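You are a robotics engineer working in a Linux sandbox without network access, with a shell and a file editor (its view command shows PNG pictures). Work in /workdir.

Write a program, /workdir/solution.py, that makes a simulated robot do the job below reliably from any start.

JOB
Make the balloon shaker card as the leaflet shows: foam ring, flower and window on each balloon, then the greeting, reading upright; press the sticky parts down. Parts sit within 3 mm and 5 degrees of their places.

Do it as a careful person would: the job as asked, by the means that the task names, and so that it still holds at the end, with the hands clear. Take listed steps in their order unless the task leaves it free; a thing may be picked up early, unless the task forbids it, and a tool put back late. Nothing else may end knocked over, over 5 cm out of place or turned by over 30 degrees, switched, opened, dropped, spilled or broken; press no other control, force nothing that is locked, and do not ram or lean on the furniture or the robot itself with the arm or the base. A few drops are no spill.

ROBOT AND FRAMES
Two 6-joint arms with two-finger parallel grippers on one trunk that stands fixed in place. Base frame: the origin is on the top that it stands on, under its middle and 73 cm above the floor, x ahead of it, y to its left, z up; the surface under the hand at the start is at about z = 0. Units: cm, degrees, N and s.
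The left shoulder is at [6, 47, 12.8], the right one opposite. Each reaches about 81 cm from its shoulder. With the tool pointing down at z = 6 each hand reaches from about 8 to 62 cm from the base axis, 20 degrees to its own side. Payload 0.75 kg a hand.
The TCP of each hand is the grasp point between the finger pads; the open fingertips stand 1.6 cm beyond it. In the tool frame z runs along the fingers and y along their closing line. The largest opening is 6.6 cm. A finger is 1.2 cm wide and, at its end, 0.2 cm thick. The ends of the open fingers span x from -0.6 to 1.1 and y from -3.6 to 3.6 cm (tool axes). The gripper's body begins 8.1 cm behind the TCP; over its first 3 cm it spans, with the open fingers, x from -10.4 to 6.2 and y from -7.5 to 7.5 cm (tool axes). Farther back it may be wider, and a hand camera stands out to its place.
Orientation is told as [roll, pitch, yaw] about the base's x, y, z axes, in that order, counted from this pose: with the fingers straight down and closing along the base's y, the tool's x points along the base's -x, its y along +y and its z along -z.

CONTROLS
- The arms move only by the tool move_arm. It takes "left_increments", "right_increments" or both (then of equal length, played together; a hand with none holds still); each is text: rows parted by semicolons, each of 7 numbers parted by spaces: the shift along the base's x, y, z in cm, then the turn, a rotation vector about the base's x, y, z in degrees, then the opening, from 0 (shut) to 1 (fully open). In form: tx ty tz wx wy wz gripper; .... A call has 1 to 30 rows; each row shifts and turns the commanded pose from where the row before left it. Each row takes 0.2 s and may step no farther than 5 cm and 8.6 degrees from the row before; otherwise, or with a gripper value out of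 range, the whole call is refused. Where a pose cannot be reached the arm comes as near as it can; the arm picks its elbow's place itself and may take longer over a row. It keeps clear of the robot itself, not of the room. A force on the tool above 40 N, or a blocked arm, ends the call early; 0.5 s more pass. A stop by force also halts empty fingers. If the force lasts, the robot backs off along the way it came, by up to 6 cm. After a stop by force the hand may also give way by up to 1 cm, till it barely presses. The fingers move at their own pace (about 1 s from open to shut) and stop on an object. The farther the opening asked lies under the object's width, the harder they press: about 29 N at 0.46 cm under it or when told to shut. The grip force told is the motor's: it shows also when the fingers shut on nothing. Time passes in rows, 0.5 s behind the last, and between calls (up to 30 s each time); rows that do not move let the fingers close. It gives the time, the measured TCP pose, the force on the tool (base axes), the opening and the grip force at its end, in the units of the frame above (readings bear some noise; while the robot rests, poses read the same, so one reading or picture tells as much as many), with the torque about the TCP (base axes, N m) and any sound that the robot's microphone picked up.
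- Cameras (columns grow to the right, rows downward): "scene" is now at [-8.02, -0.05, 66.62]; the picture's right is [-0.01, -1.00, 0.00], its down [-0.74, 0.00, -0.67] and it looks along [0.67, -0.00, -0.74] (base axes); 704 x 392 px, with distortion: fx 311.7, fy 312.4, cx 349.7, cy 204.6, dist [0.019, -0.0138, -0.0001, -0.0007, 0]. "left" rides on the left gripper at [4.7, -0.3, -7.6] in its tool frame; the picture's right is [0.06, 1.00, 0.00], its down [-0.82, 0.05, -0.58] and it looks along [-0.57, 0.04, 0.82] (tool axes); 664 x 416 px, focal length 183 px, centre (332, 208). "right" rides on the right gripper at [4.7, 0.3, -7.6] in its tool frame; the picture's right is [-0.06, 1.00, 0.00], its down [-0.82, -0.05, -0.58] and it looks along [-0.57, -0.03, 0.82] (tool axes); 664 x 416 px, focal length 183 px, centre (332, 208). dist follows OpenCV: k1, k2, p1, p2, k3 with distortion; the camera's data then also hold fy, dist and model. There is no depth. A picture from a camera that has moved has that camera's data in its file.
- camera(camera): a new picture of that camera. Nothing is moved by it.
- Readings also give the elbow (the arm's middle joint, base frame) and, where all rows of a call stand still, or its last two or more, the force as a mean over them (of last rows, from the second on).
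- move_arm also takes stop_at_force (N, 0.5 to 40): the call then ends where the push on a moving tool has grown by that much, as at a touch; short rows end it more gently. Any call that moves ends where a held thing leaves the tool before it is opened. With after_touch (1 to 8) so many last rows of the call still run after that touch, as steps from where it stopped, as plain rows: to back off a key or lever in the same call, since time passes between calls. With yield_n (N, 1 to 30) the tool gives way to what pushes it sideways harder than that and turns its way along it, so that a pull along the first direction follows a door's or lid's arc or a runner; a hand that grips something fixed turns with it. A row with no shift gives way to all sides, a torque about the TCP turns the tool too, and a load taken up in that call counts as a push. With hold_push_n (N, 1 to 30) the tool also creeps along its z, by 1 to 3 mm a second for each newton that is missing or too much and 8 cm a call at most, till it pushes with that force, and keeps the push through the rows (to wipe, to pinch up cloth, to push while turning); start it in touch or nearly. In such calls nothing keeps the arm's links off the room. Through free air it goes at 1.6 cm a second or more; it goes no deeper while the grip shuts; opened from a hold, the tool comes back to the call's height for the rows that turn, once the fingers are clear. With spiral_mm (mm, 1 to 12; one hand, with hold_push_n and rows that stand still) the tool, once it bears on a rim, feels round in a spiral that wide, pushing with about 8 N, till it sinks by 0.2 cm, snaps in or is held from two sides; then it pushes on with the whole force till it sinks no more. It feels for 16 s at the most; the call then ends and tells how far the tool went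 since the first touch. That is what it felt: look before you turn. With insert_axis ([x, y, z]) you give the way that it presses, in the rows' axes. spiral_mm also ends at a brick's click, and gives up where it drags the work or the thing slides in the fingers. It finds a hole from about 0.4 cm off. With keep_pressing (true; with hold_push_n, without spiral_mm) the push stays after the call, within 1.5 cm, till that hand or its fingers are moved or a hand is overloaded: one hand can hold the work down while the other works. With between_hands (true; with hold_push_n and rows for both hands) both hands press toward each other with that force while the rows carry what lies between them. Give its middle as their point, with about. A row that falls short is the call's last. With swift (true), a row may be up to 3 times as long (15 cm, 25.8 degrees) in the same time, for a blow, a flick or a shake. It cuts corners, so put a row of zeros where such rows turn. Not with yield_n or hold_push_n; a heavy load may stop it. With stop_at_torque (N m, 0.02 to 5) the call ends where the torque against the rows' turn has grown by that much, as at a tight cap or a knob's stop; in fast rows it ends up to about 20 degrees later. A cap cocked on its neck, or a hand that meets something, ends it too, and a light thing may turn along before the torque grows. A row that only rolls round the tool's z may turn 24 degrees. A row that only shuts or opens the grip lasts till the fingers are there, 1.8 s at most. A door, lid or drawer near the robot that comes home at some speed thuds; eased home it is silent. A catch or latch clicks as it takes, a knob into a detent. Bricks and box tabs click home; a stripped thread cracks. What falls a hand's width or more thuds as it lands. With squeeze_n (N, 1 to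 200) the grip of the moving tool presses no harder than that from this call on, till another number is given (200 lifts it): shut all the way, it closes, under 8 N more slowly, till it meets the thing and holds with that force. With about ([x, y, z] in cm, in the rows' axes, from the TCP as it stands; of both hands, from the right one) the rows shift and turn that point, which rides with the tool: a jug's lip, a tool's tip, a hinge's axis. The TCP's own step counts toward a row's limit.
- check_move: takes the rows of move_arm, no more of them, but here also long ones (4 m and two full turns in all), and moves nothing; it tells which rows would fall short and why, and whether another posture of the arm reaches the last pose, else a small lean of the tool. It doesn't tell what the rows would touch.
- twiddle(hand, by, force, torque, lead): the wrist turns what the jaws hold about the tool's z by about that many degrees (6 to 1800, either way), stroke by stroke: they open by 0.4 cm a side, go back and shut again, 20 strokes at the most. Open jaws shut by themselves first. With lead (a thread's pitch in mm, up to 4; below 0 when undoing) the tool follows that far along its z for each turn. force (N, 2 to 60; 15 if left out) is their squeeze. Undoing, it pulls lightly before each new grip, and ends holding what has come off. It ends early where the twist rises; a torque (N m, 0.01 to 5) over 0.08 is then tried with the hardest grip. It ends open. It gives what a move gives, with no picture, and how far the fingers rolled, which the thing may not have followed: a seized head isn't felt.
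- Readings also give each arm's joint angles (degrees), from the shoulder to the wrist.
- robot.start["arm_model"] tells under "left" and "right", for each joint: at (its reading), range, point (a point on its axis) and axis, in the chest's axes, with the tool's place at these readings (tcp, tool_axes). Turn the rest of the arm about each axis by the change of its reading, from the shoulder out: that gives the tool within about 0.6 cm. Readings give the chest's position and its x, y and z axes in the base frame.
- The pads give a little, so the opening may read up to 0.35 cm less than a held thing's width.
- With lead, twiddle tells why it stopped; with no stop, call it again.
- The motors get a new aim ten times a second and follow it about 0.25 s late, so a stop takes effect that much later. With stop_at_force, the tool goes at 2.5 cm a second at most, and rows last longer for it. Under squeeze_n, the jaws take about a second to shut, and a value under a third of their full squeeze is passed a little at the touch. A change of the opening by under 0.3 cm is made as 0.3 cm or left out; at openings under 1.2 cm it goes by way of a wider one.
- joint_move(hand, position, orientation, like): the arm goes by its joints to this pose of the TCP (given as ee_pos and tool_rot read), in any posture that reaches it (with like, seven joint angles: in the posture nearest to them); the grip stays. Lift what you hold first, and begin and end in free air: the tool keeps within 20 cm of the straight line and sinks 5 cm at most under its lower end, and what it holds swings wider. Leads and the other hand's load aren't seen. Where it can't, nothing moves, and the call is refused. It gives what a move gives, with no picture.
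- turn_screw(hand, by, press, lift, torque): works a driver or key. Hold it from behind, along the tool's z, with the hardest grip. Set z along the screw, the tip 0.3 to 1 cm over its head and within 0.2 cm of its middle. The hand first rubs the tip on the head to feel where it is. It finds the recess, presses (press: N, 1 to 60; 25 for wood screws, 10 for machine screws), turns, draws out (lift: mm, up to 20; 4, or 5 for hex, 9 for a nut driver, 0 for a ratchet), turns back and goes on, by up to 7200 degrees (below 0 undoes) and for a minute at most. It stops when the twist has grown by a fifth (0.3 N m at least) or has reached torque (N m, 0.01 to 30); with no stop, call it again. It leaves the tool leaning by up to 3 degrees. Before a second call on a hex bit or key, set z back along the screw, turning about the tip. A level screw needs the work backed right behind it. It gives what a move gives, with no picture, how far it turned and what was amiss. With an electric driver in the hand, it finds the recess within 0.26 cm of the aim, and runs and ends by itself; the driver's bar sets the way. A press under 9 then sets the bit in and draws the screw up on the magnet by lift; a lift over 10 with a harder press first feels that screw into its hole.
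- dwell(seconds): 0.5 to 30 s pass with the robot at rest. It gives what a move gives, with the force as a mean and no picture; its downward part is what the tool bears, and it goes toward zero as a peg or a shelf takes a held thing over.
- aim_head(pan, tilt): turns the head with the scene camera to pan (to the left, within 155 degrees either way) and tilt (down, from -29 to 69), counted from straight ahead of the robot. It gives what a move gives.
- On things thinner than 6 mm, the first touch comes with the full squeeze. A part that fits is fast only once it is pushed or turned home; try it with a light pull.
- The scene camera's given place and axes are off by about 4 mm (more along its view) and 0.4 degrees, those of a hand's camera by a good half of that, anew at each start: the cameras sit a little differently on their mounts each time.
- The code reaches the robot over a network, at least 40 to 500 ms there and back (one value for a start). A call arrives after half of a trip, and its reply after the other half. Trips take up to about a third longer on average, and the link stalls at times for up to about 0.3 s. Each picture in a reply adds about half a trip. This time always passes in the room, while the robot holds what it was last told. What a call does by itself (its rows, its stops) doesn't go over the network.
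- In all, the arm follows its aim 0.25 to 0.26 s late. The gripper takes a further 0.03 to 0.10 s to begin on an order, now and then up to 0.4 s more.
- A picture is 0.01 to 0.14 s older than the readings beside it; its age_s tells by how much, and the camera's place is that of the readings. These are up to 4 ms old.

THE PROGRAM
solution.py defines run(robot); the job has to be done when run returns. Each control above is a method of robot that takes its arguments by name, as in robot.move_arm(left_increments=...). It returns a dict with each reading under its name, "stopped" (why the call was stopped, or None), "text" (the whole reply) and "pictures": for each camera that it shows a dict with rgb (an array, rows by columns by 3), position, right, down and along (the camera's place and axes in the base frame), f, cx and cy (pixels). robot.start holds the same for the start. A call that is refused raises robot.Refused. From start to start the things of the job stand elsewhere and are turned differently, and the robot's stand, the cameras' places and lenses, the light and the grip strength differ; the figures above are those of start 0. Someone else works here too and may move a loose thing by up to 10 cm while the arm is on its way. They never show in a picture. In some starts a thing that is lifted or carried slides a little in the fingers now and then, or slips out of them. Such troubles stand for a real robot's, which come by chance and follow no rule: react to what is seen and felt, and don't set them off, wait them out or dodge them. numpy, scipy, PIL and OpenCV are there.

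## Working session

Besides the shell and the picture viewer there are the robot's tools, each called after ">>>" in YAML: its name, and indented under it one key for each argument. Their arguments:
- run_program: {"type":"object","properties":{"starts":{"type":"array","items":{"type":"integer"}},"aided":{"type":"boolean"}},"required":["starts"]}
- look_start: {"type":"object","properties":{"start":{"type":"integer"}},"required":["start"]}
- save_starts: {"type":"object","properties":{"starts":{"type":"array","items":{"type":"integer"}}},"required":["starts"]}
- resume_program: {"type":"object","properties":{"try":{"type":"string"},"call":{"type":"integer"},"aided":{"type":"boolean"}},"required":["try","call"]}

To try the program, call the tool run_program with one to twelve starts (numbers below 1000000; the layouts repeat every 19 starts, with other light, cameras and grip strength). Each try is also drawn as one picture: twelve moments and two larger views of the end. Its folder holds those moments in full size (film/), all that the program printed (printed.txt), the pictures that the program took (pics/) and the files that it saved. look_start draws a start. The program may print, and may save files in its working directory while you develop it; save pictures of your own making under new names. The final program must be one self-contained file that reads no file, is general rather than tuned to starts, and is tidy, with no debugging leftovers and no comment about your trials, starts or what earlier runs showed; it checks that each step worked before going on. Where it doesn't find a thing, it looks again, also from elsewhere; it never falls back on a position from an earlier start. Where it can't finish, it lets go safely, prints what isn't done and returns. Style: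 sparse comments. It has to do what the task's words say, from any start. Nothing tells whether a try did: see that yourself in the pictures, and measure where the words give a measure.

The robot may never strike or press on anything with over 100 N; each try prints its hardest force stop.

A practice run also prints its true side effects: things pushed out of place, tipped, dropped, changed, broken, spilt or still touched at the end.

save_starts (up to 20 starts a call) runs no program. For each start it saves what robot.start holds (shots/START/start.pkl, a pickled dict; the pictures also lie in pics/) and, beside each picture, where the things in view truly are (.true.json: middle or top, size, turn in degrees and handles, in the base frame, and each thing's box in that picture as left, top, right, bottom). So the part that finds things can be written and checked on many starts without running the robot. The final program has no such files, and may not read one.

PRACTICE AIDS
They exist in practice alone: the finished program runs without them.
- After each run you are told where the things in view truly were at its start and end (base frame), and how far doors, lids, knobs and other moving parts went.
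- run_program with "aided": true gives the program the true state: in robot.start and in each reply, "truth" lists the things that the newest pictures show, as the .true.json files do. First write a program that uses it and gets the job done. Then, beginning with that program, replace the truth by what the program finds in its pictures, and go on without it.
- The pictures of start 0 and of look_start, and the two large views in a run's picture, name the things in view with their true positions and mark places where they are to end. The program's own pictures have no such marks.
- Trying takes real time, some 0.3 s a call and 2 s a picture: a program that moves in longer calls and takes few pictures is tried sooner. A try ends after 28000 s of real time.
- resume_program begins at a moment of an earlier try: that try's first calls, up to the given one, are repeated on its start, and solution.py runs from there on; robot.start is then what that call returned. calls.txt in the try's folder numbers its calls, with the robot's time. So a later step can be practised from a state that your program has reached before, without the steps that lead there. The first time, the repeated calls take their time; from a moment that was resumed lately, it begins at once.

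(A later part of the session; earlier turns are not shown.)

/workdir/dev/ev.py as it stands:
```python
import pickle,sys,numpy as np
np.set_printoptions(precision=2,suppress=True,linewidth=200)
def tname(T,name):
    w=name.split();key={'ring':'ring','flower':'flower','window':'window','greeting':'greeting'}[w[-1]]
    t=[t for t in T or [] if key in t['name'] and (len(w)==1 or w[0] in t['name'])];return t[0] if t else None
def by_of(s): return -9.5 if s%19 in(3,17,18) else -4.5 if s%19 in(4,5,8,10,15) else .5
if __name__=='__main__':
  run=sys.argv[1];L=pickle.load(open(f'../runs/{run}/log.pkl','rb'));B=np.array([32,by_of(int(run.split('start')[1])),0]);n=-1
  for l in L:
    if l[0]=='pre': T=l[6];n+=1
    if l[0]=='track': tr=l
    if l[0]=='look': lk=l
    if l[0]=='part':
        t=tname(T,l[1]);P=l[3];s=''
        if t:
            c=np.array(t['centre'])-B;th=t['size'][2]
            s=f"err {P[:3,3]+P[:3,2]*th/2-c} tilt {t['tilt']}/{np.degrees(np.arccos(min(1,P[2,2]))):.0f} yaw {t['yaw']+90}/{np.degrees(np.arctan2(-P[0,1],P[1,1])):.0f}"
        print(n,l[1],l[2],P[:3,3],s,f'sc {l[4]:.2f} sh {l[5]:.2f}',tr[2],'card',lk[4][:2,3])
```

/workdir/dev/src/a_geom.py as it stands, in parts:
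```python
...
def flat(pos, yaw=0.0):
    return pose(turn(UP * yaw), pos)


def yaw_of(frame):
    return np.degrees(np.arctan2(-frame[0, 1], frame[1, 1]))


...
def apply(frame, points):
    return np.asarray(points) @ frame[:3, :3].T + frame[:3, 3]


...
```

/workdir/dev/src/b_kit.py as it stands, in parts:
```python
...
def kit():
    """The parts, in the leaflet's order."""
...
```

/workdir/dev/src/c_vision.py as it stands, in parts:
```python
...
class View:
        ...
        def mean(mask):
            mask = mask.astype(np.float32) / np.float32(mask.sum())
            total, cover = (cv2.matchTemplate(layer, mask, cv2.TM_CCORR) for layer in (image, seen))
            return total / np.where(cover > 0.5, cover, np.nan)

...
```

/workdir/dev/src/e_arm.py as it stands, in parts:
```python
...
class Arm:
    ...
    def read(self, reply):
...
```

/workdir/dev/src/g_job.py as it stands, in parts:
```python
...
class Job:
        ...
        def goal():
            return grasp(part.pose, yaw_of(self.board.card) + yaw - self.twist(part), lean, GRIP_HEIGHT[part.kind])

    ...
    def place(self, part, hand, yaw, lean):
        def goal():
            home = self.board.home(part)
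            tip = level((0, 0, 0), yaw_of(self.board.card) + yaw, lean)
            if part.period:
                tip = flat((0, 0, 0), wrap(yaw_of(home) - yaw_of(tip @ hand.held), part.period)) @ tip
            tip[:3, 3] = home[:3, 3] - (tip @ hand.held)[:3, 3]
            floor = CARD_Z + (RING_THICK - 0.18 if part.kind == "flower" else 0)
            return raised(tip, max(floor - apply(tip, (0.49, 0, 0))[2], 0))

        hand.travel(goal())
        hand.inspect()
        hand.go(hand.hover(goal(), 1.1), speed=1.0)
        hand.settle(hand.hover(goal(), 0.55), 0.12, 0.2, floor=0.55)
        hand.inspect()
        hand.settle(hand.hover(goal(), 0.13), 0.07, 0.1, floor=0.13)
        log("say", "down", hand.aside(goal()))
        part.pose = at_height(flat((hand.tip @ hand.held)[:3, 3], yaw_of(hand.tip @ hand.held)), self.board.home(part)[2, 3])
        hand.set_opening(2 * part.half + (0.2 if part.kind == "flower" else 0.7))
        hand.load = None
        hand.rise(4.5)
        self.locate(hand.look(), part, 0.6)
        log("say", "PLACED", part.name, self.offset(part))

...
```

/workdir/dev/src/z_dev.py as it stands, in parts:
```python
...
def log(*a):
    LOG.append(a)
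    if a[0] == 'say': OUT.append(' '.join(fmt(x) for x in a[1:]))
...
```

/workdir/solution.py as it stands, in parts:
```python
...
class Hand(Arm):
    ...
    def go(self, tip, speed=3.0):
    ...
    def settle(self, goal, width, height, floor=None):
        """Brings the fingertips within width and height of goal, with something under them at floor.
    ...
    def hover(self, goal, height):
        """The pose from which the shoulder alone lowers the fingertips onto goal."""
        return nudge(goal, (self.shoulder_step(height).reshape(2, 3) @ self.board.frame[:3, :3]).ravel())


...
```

```bash
cd /workdir/dev; cat > an11.py <<'E'
import pickle,sys,numpy as np,glob
np.set_printoptions(precision=2,suppress=True,linewidth=200)
def load(run):
    return [l for l in pickle.load(open(f'../runs/{run}/log.pkl','rb')) if l[0] in('learn',) or l[0]=='say' and l[1] in('plan','PRESS','closed','PLACED')]
if __name__=='__main__':
  L=load(sys.argv[1]);on=False
  for l in L:
    if l[0]=='say':
        if l[1]=='plan': on=l[2]==sys.argv[2]
        if on: print(l[1:3])
        continue
    if not on: continue
    _,side,start,q,got,way,lead,bands,_,free=l
    print(side[0],'q',got[:4].round(0),'dq',(q-start),'err',(got-q),'J2',way[1],lead[1].round(2),bands[1],'J3',way[2],lead[2].round(2),bands[2])
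E
python an11.py 019_start8 "small ring"
```

```text
('plan', 'small ring')
r q [57. 29. 76.  3.] dq [ 0.   -1.21 -1.91 -0.05  3.12  0.15] err [ 0.01 -0.26  0.17 -0.04 -0.18  0.07] J2 -1.0 -2.49 [-1.56  0.89] J3 -1.0 -1.07 [-0.59  0.31]
r q [55. 14. 85.  3.] dq [ -2.11 -15.2    9.05   0.03   6.23  -1.85] err [-0.01 -0.03 -0.27  0.26 -0.01  0.01] J2 -1.0 -2.45 [-1.49  0.85] J3 1.0 -0.02 [-0.64  0.35]
l q [ 48. -17. 127.   7.] dq [ 31.44   2.21  22.61   7.17 -42.35   2.34] err [-0.44 -0.79 -0.33  0.03  0.43 -0.15] J2 1.0 -0.15 [-1.51  0.74] J3 1.0 0.17 [-0.73  0.56]
l q [ 53.  -4. 127.   7.] dq [  4.31  13.49   0.31  -0.16 -13.43   2.83] err [ 0.4   0.18 -0.43  0.04  0.04  0.06] J2 1.0 -0.27 [-0.91  0.86] J3 -1.0 -0.67 [-0.5  0.6]
l q [ 53.  -2. 131.   8.] dq [ 0.5   2.31  3.13  1.1  -6.85 -1.11] err [ 0.06 -0.35  0.34  0.1   0.06 -0.19] J2 1.0 0.17 [-1.01  0.85] J3 1.0 -0.14 [-0.29  0.48]
l q [ 53.  -2. 131.   8.] dq [ 0.    0.    0.    0.13 -0.72  0.  ] err [ 0.09  0.01 -0.12 -0.41 -0.02  0.71] J2 0.0 -0.86 [-0.85  0.87] J3 0.0 -0.28 [-0.41  0.41]
l q [ 53.   0. 131.   8.] dq [0.   1.94 0.   0.   0.   0.  ] err [ 0.09 -0.   -0.02  0.27 -0.04 -0.21] J2 1.0 0.02 [-0.86  0.87] J3 0.0 -0.33 [-0.35  0.41]
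('closed', 3.74)
l q [ 53.  -4. 128.   6.] dq [-0.11 -3.9  -2.6  -0.92  6.34  1.3 ] err [-0.   -0.1  -0.   -0.55 -0.01  0.59] J2 -1.0 -1.58 [-0.85  0.87] J3 -1.0 -0.75 [-0.34  0.41]
l q [67. 48. 46.  0.] dq [ 13.2   51.76 -81.76  -6.4   30.04  17.37] err [0.1  0.28 0.14 0.06 0.25 0.01] J2 1.0 0.19 [-0.81  0.83] J3 -1.0 -0.88 [-0.34  0.41]
l q [66. 49. 52. -1.] dq [-0.05  0.1   5.07 -0.86 -6.79  0.89] err [-0.01  0.3   0.41 -0.32 -0.13  0.11] J2 1.0 -0.1 [-1.04  0.8 ] J3 1.0 -0.43 [-0.45  0.43]
l q [66. 49. 51. -1.] dq [ 0.    0.    0.    0.38 -0.38 -0.09] err [ 0.01  0.02 -0.59 -0.19  0.38  0.1 ] J2 0.0 -1.21 [-1.19  0.77] J3 0.0 -0.06 [-0.65  0.27]
l q [67. 49. 51. -1.] dq [0.   0.29 0.   0.   0.   0.  ] err [ 0.02  0.35 -0.03  0.22 -0.16 -0.  ] J2 1.0 -0.33 [-1.2   0.77] J3 0.0 -0.32 [-0.36  0.27]
l q [67. 50. 51. -1.] dq [0.   0.15 0.   0.   0.   0.  ] err [ 0.01  0.12 -0.03 -0.14 -0.22  0.09] J2 1.0 -0.23 [-1.33  0.76] J3 0.0 -0.31 [-0.34  0.27]
l q [67. 49. 49. -1.] dq [ 0.   -1.1  -2.55  0.03  3.66 -0.06] err [0.04 0.13 0.24 0.07 0.22 0.07] J2 -1.0 -2.68 [-1.36  0.75] J3 -1.0 -0.83 [-0.32  0.27]
('PLACED', 'small ring')
l q [67. 48. 46. -1.] dq [ 0.   -0.59 -2.4   0.02  2.99 -0.04] err [ 0.17  0.37 -0.08 -0.05 -0.17  0.22] J2 -1.0 -3.05 [-1.42  0.81] J3 -1.0 -0.64 [-0.4   0.32]
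l q [66. 30. 63. -0.] dq [ -0.62 -18.7   16.52   0.21   2.17  -0.69] err [-0.29 -0.08  0.07  0.12 -0.16 -0.22] J2 -1.0 -2.64 [-1.53  0.89] J3 1.0 -0.14 [-0.38  0.31]
r q [54. 10. 94.  2.] dq [ 36.79  28.1  -10.2    2.49 -21.4   -7.34] err [-0.04  0.16 -0.47 -0.27  0.71  0.21] J2 1.0 -0.69 [-1.47  0.85] J3 -1.0 -0.46 [-0.52  0.41]
r q [56. 21. 90.  2.] dq [ 2.09 10.32 -2.89  0.29 -7.86  1.57] err [ 0.04  0.61 -1.04 -0.19  0.63  0.23] J2 1.0 -1.18 [-1.59  0.82] J3 -1.0 0.48 [-0.22  0.34]
r q [56. 21. 94.  3.] dq [-0.03  0.14  4.49  0.29 -6.82 -0.45] err [-0.1   0.25 -0.5   0.02  0.09 -0.23] J2 1.0 -1.19 [-1.92  0.76] J3 1.0 0.97 [0.23 0.24]
r q [56. 22. 95.  3.] dq [0.   1.42 0.   0.   0.   0.  ] err [ 0.04 -0.3   0.02 -0.02  0.33 -0.03] J2 1.0 -0.75 [-2.03  0.74] J3 0.0 0.42 [0.44 0.39]
r q [56. 22. 95.  3.] dq [ 0.    0.    0.    0.45 -0.36  0.2 ] err [ 0.02 -0.04 -0.13 -0.12  0.04  0.06] J2 0.0 -1.89 [-1.93  0.76] J3 0.0 0.56 [0.43 0.39]
r q [56. 23. 95.  3.] dq [0.   0.74 0.   0.   0.   0.  ] err [ 0.03 -0.2  -0.    0.08 -0.03  0.09] J2 1.0 -0.71 [-1.91  0.76] J3 0.0 0.5 [0.5  0.39]
r q [56. 23. 95.  3.] dq [0.   0.19 0.   0.   0.   0.  ] err [-0.   -0.21  0.19 -0.   -0.2  -0.  ] J2 1.0 -0.71 [-1.91  0.76] J3 0.0 0.3 [0.5  0.39]
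('PRESS', 'small ring')
r q [56. 22. 93.  3.] dq [-0.   -1.52 -1.41 -0.08  2.92  0.17] err [-0.04  0.41 -0.26  0.18 -0.06 -0.05] J2 -1.0 -3.29 [-1.91  0.76] J3 -1.0 0.37 [0.5  0.39]
r q [55. 20. 96.  3.] dq [-0.45 -0.73  1.73 -0.14 -2.83 89.49] err [-0.02 -0.42  0.39  0.64 -0.68 -0.39] J2 -1.0 -2.8 [-2.09  0.91] J3 1.0 0.54 [0.57 0.35]
r q [55. 20. 96.  3.] dq [ 0.    0.    0.   -0.96  0.17  0.42] err [-0.13 -0.03  0.06  0.09 -0.16 -0.3 ] J2 0.0 -1.71 [-1.74  0.86] J3 0.0 0.2 [0.26 0.3 ]
r q [55. 22. 96.  3.] dq [0.  1.6 0.  0.  0.  0. ] err [-0.01 -0.04 -0.06 -0.18  0.18  0.03] J2 1.0 -0.6 [-1.72  0.86] J3 0.0 0.29 [0.23 0.3 ]
r q [55. 22. 96.  3.] dq [ 0.    0.    0.    0.39  0.   -0.09] err [-0.01 -0.07  0.    0.28 -0.   -0.05] J2 0.0 -1.63 [-1.7   0.87] J3 0.0 0.26 [0.26 0.3 ]
r q [55. 23. 95.  3.] dq [0.   0.48 0.   0.   0.   0.  ] err [ 0.03  0.16 -0.05 -0.28 -0.07  0.12] J2 1.0 -0.73 [-1.67  0.87] J3 0.0 0.31 [0.26 0.3 ]
('PRESS', 'small ring')
r q [55. 21. 95.  3.] dq [-0.   -1.6  -1.47 -0.09  3.07  0.18] err [-0.17 -0.02  0.54 -0.02 -0.18 -0.28] J2 -1.0 -2.75 [-1.71  0.84] J3 -1.0 -0.56 [0.28 0.3 ]
```

```bash
cd /workdir/dev; cat > an12.py <<'E'
import pickle,sys,numpy as np,glob
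def log(*a):pass
for f in('a_geom','b_kit'): exec(open(f'src/{f}.py').read())
K={p.name:p for p in kit()}
np.set_printoptions(precision=2,suppress=True,linewidth=200)
R={}
for run in sys.argv[1:]:
    L=pickle.load(open(f'{run}/log.pkl','rb'));ns=0
    for i,l in enumerate(L):
        if l[0]=='look': card=l[4];tip=l[2]
        if l[0]=='part': P=l[3]
        if l[0]=='say' and l[1]=='closed': ns=0
        if l[0]=='say' and l[1]=='  settle': ns+=1
        if l[0]=='say' and l[1]=='down':
            a,above=l[2];ax=flat((0,0,0),yaw_of(tip))[:2,:2]
            mv=[m for m in L[i-4:i] if m[0]=='move'][-1];mv2=[m for m in L[i:i+4] if m[0]=='move'][0]
            s=mv[1];drift=np.array(mv2[3][s+'_ee_pos'])-mv[3][s+'_ee_pos']
        if l[0]=='say' and l[1]=='PLACED':
            off=(P[:3,3]-apply(card,K[l[2]].place))[:2]
            R.setdefault(K[l[2]].kind,[]).append([*(-a[:2]@ax),*((off+a[:2])@ax),*(off@ax),above,*(drift[:2]@ax),ns])
for k,r in R.items():
    r=np.array(r);print(k,len(r),'\n mean',r.mean(0),'\n std ',r.std(0),'\n max ',np.abs(r).max(0))
print('cols: resid(2) release(2) final(2) above drift(2) n   (tool axes)')
E
python an12.py ../runs/019* ../runs/018*
```

```text
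ring 24 
 mean [-0.01  0.01  0.04 -0.01  0.03  0.    0.11  0.   -0.02  6.12] 
 std  [0.05 0.04 0.03 0.03 0.07 0.06 0.07 0.04 0.08 1.96] 
 max  [ 0.14  0.09  0.11  0.09  0.25  0.1   0.21  0.12  0.29 11.  ]
flower 21 
 mean [-0.02  0.    0.04 -0.    0.01 -0.    0.09  0.02  0.01  6.19] 
 std  [0.05 0.04 0.08 0.04 0.08 0.05 0.12 0.04 0.04 1.97] 
 max  [ 0.12  0.09  0.25  0.11  0.22  0.1   0.22  0.12  0.11 11.  ]
window 21 
 mean [-0.02  0.01  0.01 -0.01 -0.   -0.    0.11  0.01 -0.01  6.76] 
 std  [0.06 0.04 0.05 0.03 0.07 0.03 0.09 0.05 0.04 2.71] 
 max  [ 0.2   0.12  0.11  0.09  0.14  0.08  0.31  0.09  0.11 14.  ]
greeting 6 
 mean [-0.   -0.    0.02 -0.03  0.02 -0.03  0.09  0.    0.01  6.33] 
 std  [0.03 0.03 0.02 0.05 0.01 0.07 0.05 0.03 0.02 0.94] 
 max  [0.05 0.04 0.04 0.12 0.04 0.16 0.16 0.05 0.06 8.  ]
cols: resid(2) release(2) final(2) above drift(2) n   (tool axes)
```

```bash
cd /workdir/dev; cat > src/z_dev.py <<'E'


import pickle, traceback, os, copy
LOG = []
np.set_printoptions(precision=2, suppress=True, linewidth=200)
def log(*a):
    LOG.append(a)
    if a[0] == 'say': OUT.append(' '.join(fmt(x) for x in a[1:]))
OUT = []
CKPT = {}
def fmt(x): return ' '.join(map(fmt, x)) if isinstance(x, tuple) else f'{x:.2f}' if isinstance(x, float) else str(x)
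class Proxy:
    def __init__(s, r): s.r, s.n, s.start, s.Refused = r, 0, r.start, r.Refused
    def __getattr__(s, k):
        def f(**a):
            s.n += 1
            s.last = getattr(s.r, k)(**a)
            return s.last
        return f
def snap(job, tag):
    b = job.board
    CKPT.setdefault(tag, copy.deepcopy(dict(n=job.robot.n, board={k: v for k, v in vars(b).items() if k != 'parts'}, parts=[vars(p) for p in b.parts],
        hands=[{k: (v.name if k == 'load' and v else v) for k, v in vars(h).items() if k not in ('robot', 'board', 'chain')} for h in job.hands])))
def restore(robot, run, tag):
    c = pickle.load(open(f'/workdir/runs/{run}/ckpt.pkl', 'rb'))
    robot.start, c = c['start'], c[tag]
    robot.n = c['n']
    job = Job(robot)
    vars(job.board).update(c['board'])
    for p, d in zip(job.board.parts, c['parts']): p.pose = d['pose']
    for h, d in zip(job.hands, c['hands']):
        vars(h).update(d); h.load = next((p for p in job.board.parts if p.name == h.load), None)
    return job
def hook(name):
    real = getattr(Job, name)
    def f(self, part, *a, **k):
        snap(self, f'{name} {part.name}')
        return real(self, part, *a, **k)
    setattr(Job, name, f)
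for name in ('pick', 'place', 'press'): hook(name)
def truth(hand, *words):
    return [(t['name'][:14], t['centre'], t['yaw'], t['tilt']) for t in hand.robot.last.get('truth') or [] if any(w in t['name'] for w in words)]
real_run = run
def run(robot):
    robot = Proxy(robot)
    try:
        if os.path.exists('/workdir/dev/EXP.py'):
            exec(open('/workdir/dev/EXP.py').read(), {**globals(), 'robot': robot})
        else:
            real_run(robot)
    except Exception:
        OUT.append(traceback.format_exc()); print(OUT[-1][-400:])
    finally:
        CKPT['start'] = {k: v for k, v in robot.start.items() if k != 'truth'}
        pickle.dump(LOG, open('log.pkl', 'wb')); pickle.dump(CKPT, open('ckpt.pkl', 'wb')); open('say.txt', 'w').write('\n'.join(OUT) + '\n')
E
python - <<'E'
def sub(f,a,b,c=1):
    s=open(f).read(); assert a in s,(f,a); open(f,'w').write(s.replace(a,b,c))
sub('src/g_job.py','hand.settle(hand.hover(goal(), 0.55), 0.12, 0.2, floor=0.55)','hand.settle(hand.hover(goal(), 0.7), 0.12, 0.2, floor=0.7)')
sub('src/g_job.py','hand.go(hand.hover(goal(), 1.1), speed=1.0)\n        hand.settle','hand.go(hand.hover(goal(), 1.4), speed=1.0)\n        hand.settle')
sub('src/g_job.py','hand.settle(hand.hover(goal(), 0.13), 0.07, 0.1, floor=0.13)','hand.settle(hand.hover(goal(), 0.22), 0.07, 0.1, floor=0.22)')
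E
cat src/[a-z]_*.py > ../solution.py; sed -n '1,12p' ../runs/019_start8/calls.txt
```

```text
1 2.3 s joint_move
2 4.0 s joint_move
3 5.2 s aim_head
4 5.2 s camera
5 10.2 s move_arm
6 11.2 s move_arm
7 11.2 s camera
8 14.3 s move_arm
9 15.2 s move_arm
10 15.3 s camera
11 18.2 s move_arm
12 18.3 s camera
```

>>> run_program:
  starts: [13,17]
  aided: true

```text
start 13: the program ran to its end; ended at 1050 s after 414 calls; force stops 0; side effects: none; picture: runs/020_start13/film.png
truly, at the start (base frame, cm): large sticky foam ring middle [33.5, 15.5, 2.9], turned -90.0 degrees; gold flower charm middle [25.5, 31.0, 2.8], turned -90.0 degrees; pink balloon window middle [33.5, -23.0, 2.7], turned -90.0 degrees; medium sticky foam ring middle [25.5, -14.5, 2.9], turned -90.0 degrees; purple flower charm middle [33.5, -30.0, 2.8], turned -90.0 degrees; teal balloon window middle [33.5, 24.0, 2.7], turned -90.0 degrees; small sticky foam ring middle [25.5, 23.0, 2.9], turned -90.0 degrees; red flower charm middle [33.5, 31.0, 2.8], turned -90.0 degrees; orange balloon window middle [33.5, -14.5, 2.7], turned -90.0 degrees; blue greeting strip middle [25.5, -25.7, 2.8], turned -90.0 degrees; printed balloon card middle [29.2, 0.5, 1.8], turned -90.0 degrees; shaker card board middle [32.0, 0.5, 1.4], turned -90.0 degrees; shaker card leaflet middle [56.4, 3.8, 13.3], turned -88.0 degrees
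truly, at the end (base frame, cm): large sticky foam ring middle [31.3, 5.7, 2.1], turned -90.0 degrees; gold flower charm middle [31.2, 5.8, 2.0], turned -90.0 degrees; pink balloon window middle [31.2, 5.8, 2.4], turned -90.0 degrees; medium sticky foam ring middle [32.1, -0.2, 2.1], turned -90.0 degrees; purple flower charm middle [32.2, -0.2, 2.0], turned -90.0 degrees; teal balloon window middle [32.0, -0.3, 2.4], turned -91.0 degrees; small sticky foam ring middle [30.6, -5.4, 2.1], turned -90.0 degrees; red flower charm middle [30.6, -5.3, 2.0], turned -91.0 degrees; orange balloon window middle [30.6, -5.3, 2.4], turned -89.0 degrees; blue greeting strip middle [24.9, 0.6, 2.0], turned -90.0 degrees; yellow t-shirt middle [33.5, 51.6, 2.8], its own corners (two of the hem, then the upper outer ends) [[39.8, 49.8, 0.2], [36.9, 58.5, 0.2], [33.9, 61.2, 0.1], [37.9, 43.4, 0.1]], the middle of its top edge [23.5, 53.7, 0.2], 21% lying open

start 17: the program ran to its end; ended at 946 s after 432 calls; force stops 0; side effects: none; picture: runs/020_start17/film.png
truly, at the start (base frame, cm): large sticky foam ring middle [33.5, 5.5, 2.9], turned -90.0 degrees; gold flower charm middle [25.5, 21.0, 2.8], turned -90.0 degrees; pink balloon window middle [33.5, -33.0, 2.7], turned -90.0 degrees; medium sticky foam ring middle [25.5, -24.5, 2.9], turned -90.0 degrees; purple flower charm middle [33.5, -40.0, 2.8], turned -90.0 degrees; teal balloon window middle [33.5, 14.0, 2.7], turned -90.0 degrees; small sticky foam ring middle [25.5, 13.0, 2.9], turned -90.0 degrees; red flower charm middle [33.5, 21.0, 2.8], turned -90.0 degrees; orange balloon window middle [33.5, -24.5, 2.7], turned -90.0 degrees; blue greeting strip middle [25.5, -35.7,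 2.8], turned -90.0 degrees; printed balloon card middle [29.2, -9.5, 1.8], turned -90.0 degrees; shaker card board middle [32.0, -9.5, 1.4], turned -90.0 degrees; shaker card leaflet middle [57.0, -2.1, 13.3], turned -91.0 degrees
truly, at the end (base frame, cm): large sticky foam ring middle [31.1, -4.2, 2.1], turned -90.0 degrees; gold flower charm middle [31.3, -4.0, 2.0], turned -89.0 degrees; pink balloon window middle [31.3, -4.1, 2.4], turned -90.0 degrees; medium sticky foam ring middle [32.2, -10.2, 2.1], turned -89.0 degrees; purple flower charm middle [32.3, -10.2, 2.0], turned -89.0 degrees; teal balloon window middle [32.0, -10.5, 2.4], turned -91.0 degrees; small sticky foam ring middle [30.7, -15.3, 2.1], turned -90.0 degrees; red flower charm middle [30.7, -15.2, 2.0], turned -90.0 degrees; orange balloon window middle [30.8, -15.2, 2.4], turned -89.0 degrees; blue greeting strip middle [24.8, -9.5, 2.0], turned -90.0 degrees; yellow t-shirt middle [33.5, 41.6, 2.8], its own corners (two of the hem, then the upper outer ends) [[39.8, 39.8, 0.2], [36.9, 48.5, 0.2], [33.9, 51.2, 0.1], [37.9, 33.4, 0.1]], the middle of its top edge [23.5, 43.7, 0.2], 21% lying open; printed balloon card middle [29.2, -9.5, 1.8], turned -90.0 degrees; shaker card board middle [32.0, -9.5, 1.4], turned -90.0 degrees
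```

```bash
cd /workdir/dev; ls; ls ../runs | tail -4; python an12.py ../runs/020*; sed -n '/plan teal window/,/plan orange/p' ../runs/020_start17/say.txt; python ev.py 020_start17 | grep "teal\|gold\|purple"; python an11.py 020_start17 "teal window" | sed -n '/closed/,/PLACED/p'
```

```text
an1.py
an10.py
an11.py
an12.py
an2.py
an3.py
an4.py
an5.py
an6.py
an7.py
an8.py
an9.py
arm.py
card.npy
col.py
devlog.py
ev.py
exp1.py
exp2.py
exp3.py
exp4.py
fing.py
hand0.py
kin.py
lk.py
mont.py
mos.py
mv.py
ov.py
parts.npy
rect0.py
rect1.py
sc2.py
sc3.py
src
t_card.py
t_fl.py
t_fl2.py
t_fl3.py
t_hand.py
t_ring.py
t_scene.py
t_sq.py
tint.py
tr.py
trk.py
views.pkl
vis.py
019_start8
019_start9
020_start13
020_start17
plan teal window left -67.50 20
  settle [-0.08 -0.05  0.    0.   -0.08 -0.04] 1.06
  settle [-0.06 -0.05  0.   -0.14  0.02 -0.12] -0.08
closed 4.92
  settle [-0.   -0.12  0.    0.05  0.14  0.08] 0.48
  settle [ 0.04 -0.12  0.    0.05  0.06  0.1 ] -0.26
  settle [ 0.06  0.    0.    0.35 -0.02 -0.42] -0.19
  settle [ 0.01  0.02  0.    0.34  0.06 -0.37] 0.27
  settle [-0.01  0.05  0.    0.34  0.26 -0.04] 0.29
  settle [-0.04  0.09  0.    0.5   0.44  0.03] 0.16
  settle [0.02 0.03 0.   0.31 0.25 0.06] 0.21
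  settle [0.05 0.09 0.   0.24 0.32 0.13] 0.36
  settle [-0.03 -0.13  0.    0.02  0.44 -0.25] -0.02
  settle [-0.07  0.    0.    0.43  0.62 -0.24] 0.04
  settle [-0.05  0.02  0.    0.46  0.42  0.03] 0.20
  settle [-0.07  0.12  0.    0.58  0.47  0.03] 0.17
  settle [ 0.02  0.06  0.    0.36  0.27 -0.04] 0.26
  settle [ 0.01  0.05  0.    0.32  0.26 -0.04] 0.20
  settle [0.02 0.12 0.   0.53 0.35 0.06] 0.16
  settle [ 0.04  0.04  0.    0.27  0.44 -0.01] 0.17
  settle [0.04 0.06 0.   0.31 0.36 0.13] 0.16
  settle [0.05 0.08 0.   0.36 0.28 0.06] 0.15
  settle [0.03 0.08 0.   0.31 0.36 0.23] 0.16
down [0.01 0.11 0.   0.27 0.24 0.06] 0.37
PLACED teal window 0.22 0.00
  settle [-0.02  0.1   0.    0.44  0.54 -0.03] 1.21
  settle [-0.02  0.2   0.    0.58  0.54 -0.11] 0.28
  settle [-0.02  0.06  0.    0.24  0.49 -0.12] 0.34
  settle [-0.09  0.    0.    0.11  0.62  0.28] 0.03
PRESS teal window [ 3.71  4.11 21.63] [-0.02 -0.02 -0.08  0.    0.2  -0.1 ] [0.09 0.   0.05]
  settle [ 0.11 -0.23  0.   -0.53 -0.22 -0.04] 1.28
  settle [ 0.04  0.08  0.    0.23 -0.16 -0.03] 1.33
  settle [ 0.06  0.04 -0.    0.19 -0.31 -0.12] 0.21
  settle [-0.01 -0.01  0.    0.06 -0.12 -0.12] 0.09
PRESS teal window [ 2.38  3.63 18.66] [-0.04 -0.09 -0.17 -0.1   0.2   0.  ] [-0.   -0.05  0.03]
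plan orange window right 67.50 0
26 gold flower lie [-6.44 30.51  2.6 ] err [ 0.06  0.01 -0.05] tilt 0/0 yaw 0.0/-0 sc 0.72 sh 0.61 [251  66  92] card [-2.76 -0.04]
27 gold flower lie [-6.52 30.48  2.6 ] err [-0.02 -0.02 -0.05] tilt 0/0 yaw 0.0/0 sc 0.73 sh 0.74 [193  48  94] card [-2.76 -0.04]
28 gold flower held [-6.39 30.56  6.06] err [ 0.01 -0.04  0.01] tilt 0/0 yaw 0.0/0 sc 0.00 sh 0.90 [201  57  77] card [-2.76 -0.04]
29 gold flower held [-0.63  5.32  4.89] err [-0.03 -0.09 -0.16] tilt 1/2 yaw 0.0/0 sc 0.00 sh 0.90 [221  39 123] card [-2.8  -0.03]
30 gold flower held [-0.72  5.13  2.54] err [-0.02 -0.17 -0.11] tilt 1/1 yaw 0.0/-0 sc 0.00 sh 0.88 [136  38 112] card [-2.81 -0.03]
31 gold flower lie [-0.93  5.33  1.8 ] err [-0.13 -0.07 -0.05] tilt 0/0 yaw 0.0/-0 sc 0.73 sh 0.54 [189  39 123] card [-2.79 -0.03]
32 purple flower lie [  1.51 -30.48   2.6 ] err [ 0.01  0.02 -0.05] tilt 0/0 yaw 0.0/0 sc 0.70 sh 0.97 [404  63   0] card [-2.79 -0.03]
33 purple flower lie [  1.51 -30.48   2.6 ] err [ 0.01  0.02 -0.05] tilt 0/0 yaw 0.0/0 sc 0.72 sh 0.99 [323  57   0] card [-2.79 -0.03]
34 purple flower held [  1.24 -30.64   5.78] err [-0.06 -0.04  0.03] tilt 0/1 yaw 0.0/-0 sc 0.00 sh 0.91 [341  57   0] card [-2.79 -0.03]
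35 purple flower held [-0.27 -0.52  5.45] err [-0.17  0.07  0.  ] tilt 1/1 yaw 0.0/-1 sc 0.00 sh 0.85 [220  35 106] card [-2.78 -0.03]
36 purple flower held [ 0.36 -0.53  2.84] err [-0.04  0.07 -0.01] tilt 1/1 yaw 1.0/1 sc 0.00 sh 0.61 [163  33  88] card [-2.78 -0.03]
37 purple flower lie [ 0.15 -0.75  1.8 ] err [-0.05  0.05 -0.05] tilt 0/0 yaw 0.0/0 sc 0.74 sh 1.00 [209  35 102] card [-2.78 -0.03]
52 teal window lie [ 1.49 23.49  2.6 ] err [-0.01 -0.01 -0.05] tilt 0/0 yaw 0.0/-0 sc 0.73 sh 0.83 [273  45  76] card [-2.81 -0.03]
53 teal window lie [ 1.48 23.51  2.6 ] err [-0.02  0.01 -0.05] tilt 0/0 yaw 0.0/-0 sc 0.75 sh 0.69 [212  41  74] card [-2.81 -0.03]
54 teal window held [ 1.55 23.32  6.43] err [-0.05  0.02 -0.02] tilt 1/1 yaw 0.0/-68 sc 0.00 sh 0.69 [259  47  59] card [-2.81 -0.03]
55 teal window held [ 0.11 -0.64  5.43] err [-0.09  0.06 -0.02] tilt 1/2 yaw 0.0/-68 sc 0.00 sh 0.73 [166  49  73] card [-2.84 -0.04]
56 teal window held [ 0.07 -0.85  2.78] err [-0.03  0.05  0.03] tilt 1/1 yaw 0.0/-67 sc 0.00 sh 0.81 [99 43 82] card [-2.85 -0.05]
57 teal window lie [ 0.01 -0.96  2.3 ] err [-0.09 -0.06 -0.05] tilt 0/0 yaw -1.0/-0 sc 0.73 sh 0.81 [153  49 101] card [-2.78 -0.06]
58 teal window lie [ 0.02 -0.94  2.3 ] err [-0.08 -0.04 -0.05] tilt 0/0 yaw -1.0/-0 sc 0.74 sh 0.92 [169  18  84] card [-2.78 -0.04]
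59 teal window lie [ 0.07 -0.99  2.3 ] err [-0.03 -0.09 -0.05] tilt 0/0 yaw -1.0/-0 sc 0.74 sh 0.91 [192  17  83] card [-2.76 -0.03]
('closed', 4.92)
l q [ 47.   9. 111.  11.] dq [-0.   -3.63 -2.6  -1.56  6.11  2.  ] err [ 0.09 -0.25 -0.14  0.07 -0.18 -0.07] J2 -1.0 -2.02 [-1.18  0.99] J3 -1.0 -0.71 [-0.45  0.4 ]
l q [65. 49. 45.  1.] dq [ 18.05  39.4  -65.68  -9.58  25.22  24.78] err [-0.07  0.52  0.07  0.08  0.04 -0.12] J2 1.0 -0.24 [-1.06  0.89] J3 -1.0 -0.86 [-0.41  0.37]
l q [65. 48. 50.  1.] dq [ 0.2  -0.61  4.88 -0.35 -6.09  0.35] err [-0.07 -0.05  0.49  0.04 -0.31 -0.23] J2 -1.0 -2.71 [-1.49  0.82] J3 1.0 -0.58 [-0.47  0.38]
l q [65. 49. 50.  1.] dq [0.   0.44 0.   0.   0.   0.  ] err [ 0.03  0.24 -0.03  0.01  0.04  0.07] J2 1.0 -0.45 [-1.46  0.8 ] J3 0.0 -0.68 [-0.7   0.21]
l q [65. 49. 50.  1.] dq [ 0.    0.    0.    0.   -0.33  0.12] err [ 0.06 -0.05  0.05  0.01  0.01  0.42] J2 0.0 -1.48 [-1.54  0.74] J3 0.0 -0.74 [-0.69  0.21]
l q [65. 49. 50.  1.] dq [0.   0.24 0.   0.   0.   0.  ] err [ 0.01 -0.21 -0.09 -0.03 -0.01 -0.32] J2 1.0 -0.1 [-1.51  0.74] J3 0.0 -0.63 [-0.72  0.21]
l q [65. 49. 51.  1.] dq [0.   0.26 0.   0.   0.   0.  ] err [ 0.01 -0.23  0.23 -0.08 -0.38 -0.08] J2 1.0 0.0 [-1.46  0.78] J3 0.0 -0.9 [-0.67  0.21]
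l q [65. 49. 50.  1.] dq [0.   0.   0.   0.   0.27 0.  ] err [-0.   -0.01 -0.12  0.09  0.11 -0.02] J2 0.0 -1.4 [-1.42  0.8 ] J3 0.0 -0.66 [-0.78  0.21]
l q [65. 49. 50.  1.] dq [0.   0.19 0.   0.   0.   0.  ] err [ 0.06 -0.21 -0.22 -0.04  0.1  -0.01] J2 1.0 0.06 [-1.41  0.8 ] J3 0.0 -0.51 [-0.72  0.21]
l q [65. 49. 51.  1.] dq [ 0.    0.    0.   -0.24  0.16  0.2 ] err [-0.03 -0.04  0.68 -0.14 -0.35  0.21] J2 0.0 -1.33 [-1.37  0.82] J3 0.0 -1.3 [-0.61  0.21]
l q [65. 49. 51.  1.] dq [ 0.    0.    0.    0.26 -0.29 -0.3 ] err [ 0.02 -0.   -0.   -0.27 -0.13  0.37] J2 0.0 -1.35 [-1.35  0.82] J3 0.0 -0.95 [-0.96  0.21]
l q [65. 49. 51.  1.] dq [ 0.    0.    0.    0.2   0.   -0.28] err [-0.07 -0.01 -0.25  0.13  0.16 -0.19] J2 0.0 -1.34 [-1.35  0.82] J3 0.0 -0.71 [-0.95  0.21]
l q [65. 49. 51.  1.] dq [0.   0.18 0.   0.   0.   0.  ] err [ 0.02 -0.12 -0.01 -0.01 -0.22  0.07] J2 1.0 0.06 [-1.34  0.82] J3 0.0 -0.82 [-0.83  0.21]
l q [65. 49. 50.  1.] dq [0.   0.   0.   0.   0.38 0.  ] err [ 0.03 -0.05 -0.13  0.04  0.01  0.04] J2 0.0 -1.27 [-1.31  0.83] J3 0.0 -0.7 [-0.83  0.21]
l q [65. 49. 51.  1.] dq [0.   0.23 0.   0.   0.   0.  ] err [-0.   -0.19  0.02 -0.02  0.01  0.  ] J2 1.0 0.19 [-1.29  0.83] J3 0.0 -0.78 [-0.76  0.21]
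l q [65. 49. 51.  1.] dq [0.   0.18 0.   0.   0.   0.  ] err [ 0.02 -0.17  0.11  0.08 -0.3  -0.11] J2 1.0 0.23 [-1.24  0.84] J3 0.0 -0.88 [-0.77  0.21]
l q [65. 49. 51.  1.] dq [ 0.    0.    0.   -0.22  0.27  0.13] err [ 0.04  0.   -0.09  0.01  0.03  0.05] J2 0.0 -1.22 [-1.21  0.85] J3 0.0 -0.74 [-0.83  0.21]
l q [65. 49. 50.  1.] dq [0.   0.15 0.   0.   0.   0.  ] err [-0.02 -0.08 -0.13  0.1   0.08 -0.12] J2 1.0 0.17 [-1.21  0.85] J3 0.0 -0.66 [-0.78  0.21]
l q [65. 49. 50.  1.] dq [0.   0.14 0.   0.   0.   0.  ] err [-0.03 -0.13 -0.01  0.11 -0.01 -0.06] J2 1.0 0.24 [-1.2   0.86] J3 0.0 -0.71 [-0.72  0.21]
l q [65. 49. 50.  1.] dq [0.   0.13 0.   0.   0.   0.  ] err [ 0.   -0.11 -0.07 -0.02  0.02 -0.13] J2 1.0 0.25 [-1.17  0.86] J3 0.0 -0.65 [-0.72  0.21]
l q [65. 49. 50.  1.] dq [0.   0.14 0.   0.   0.   0.  ] err [-0.05  0.03 -0.31  0.11  0.21  0.03] J2 1.0 0.13 [-1.15  0.86] J3 0.0 -0.37 [-0.68  0.21]
l q [65. 49. 48.  1.] dq [-0.   -0.86 -2.28 -0.03  3.14  0.07] err [ 0.01  0.    0.59  0.12  0.17 -0.06] J2 -1.0 -2.48 [-1.16  0.86] J3 -1.0 -1.32 [-0.53  0.21]
('PLACED', 'teal window')Traceback (most recent call last):
  File "/workdir/dev/an12.py", line 16, in <module>
    mv=[m for m in L[i-4:i] if m[0]=='move'][-1];mv2=[m for m in L[i:i+4] if m[0]=='move'][0]
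       ~~~~~~~~~~~~~~~~~~~~~~~~~~~~~~~~~~~~~^^^^
IndexError: list index out of range
```

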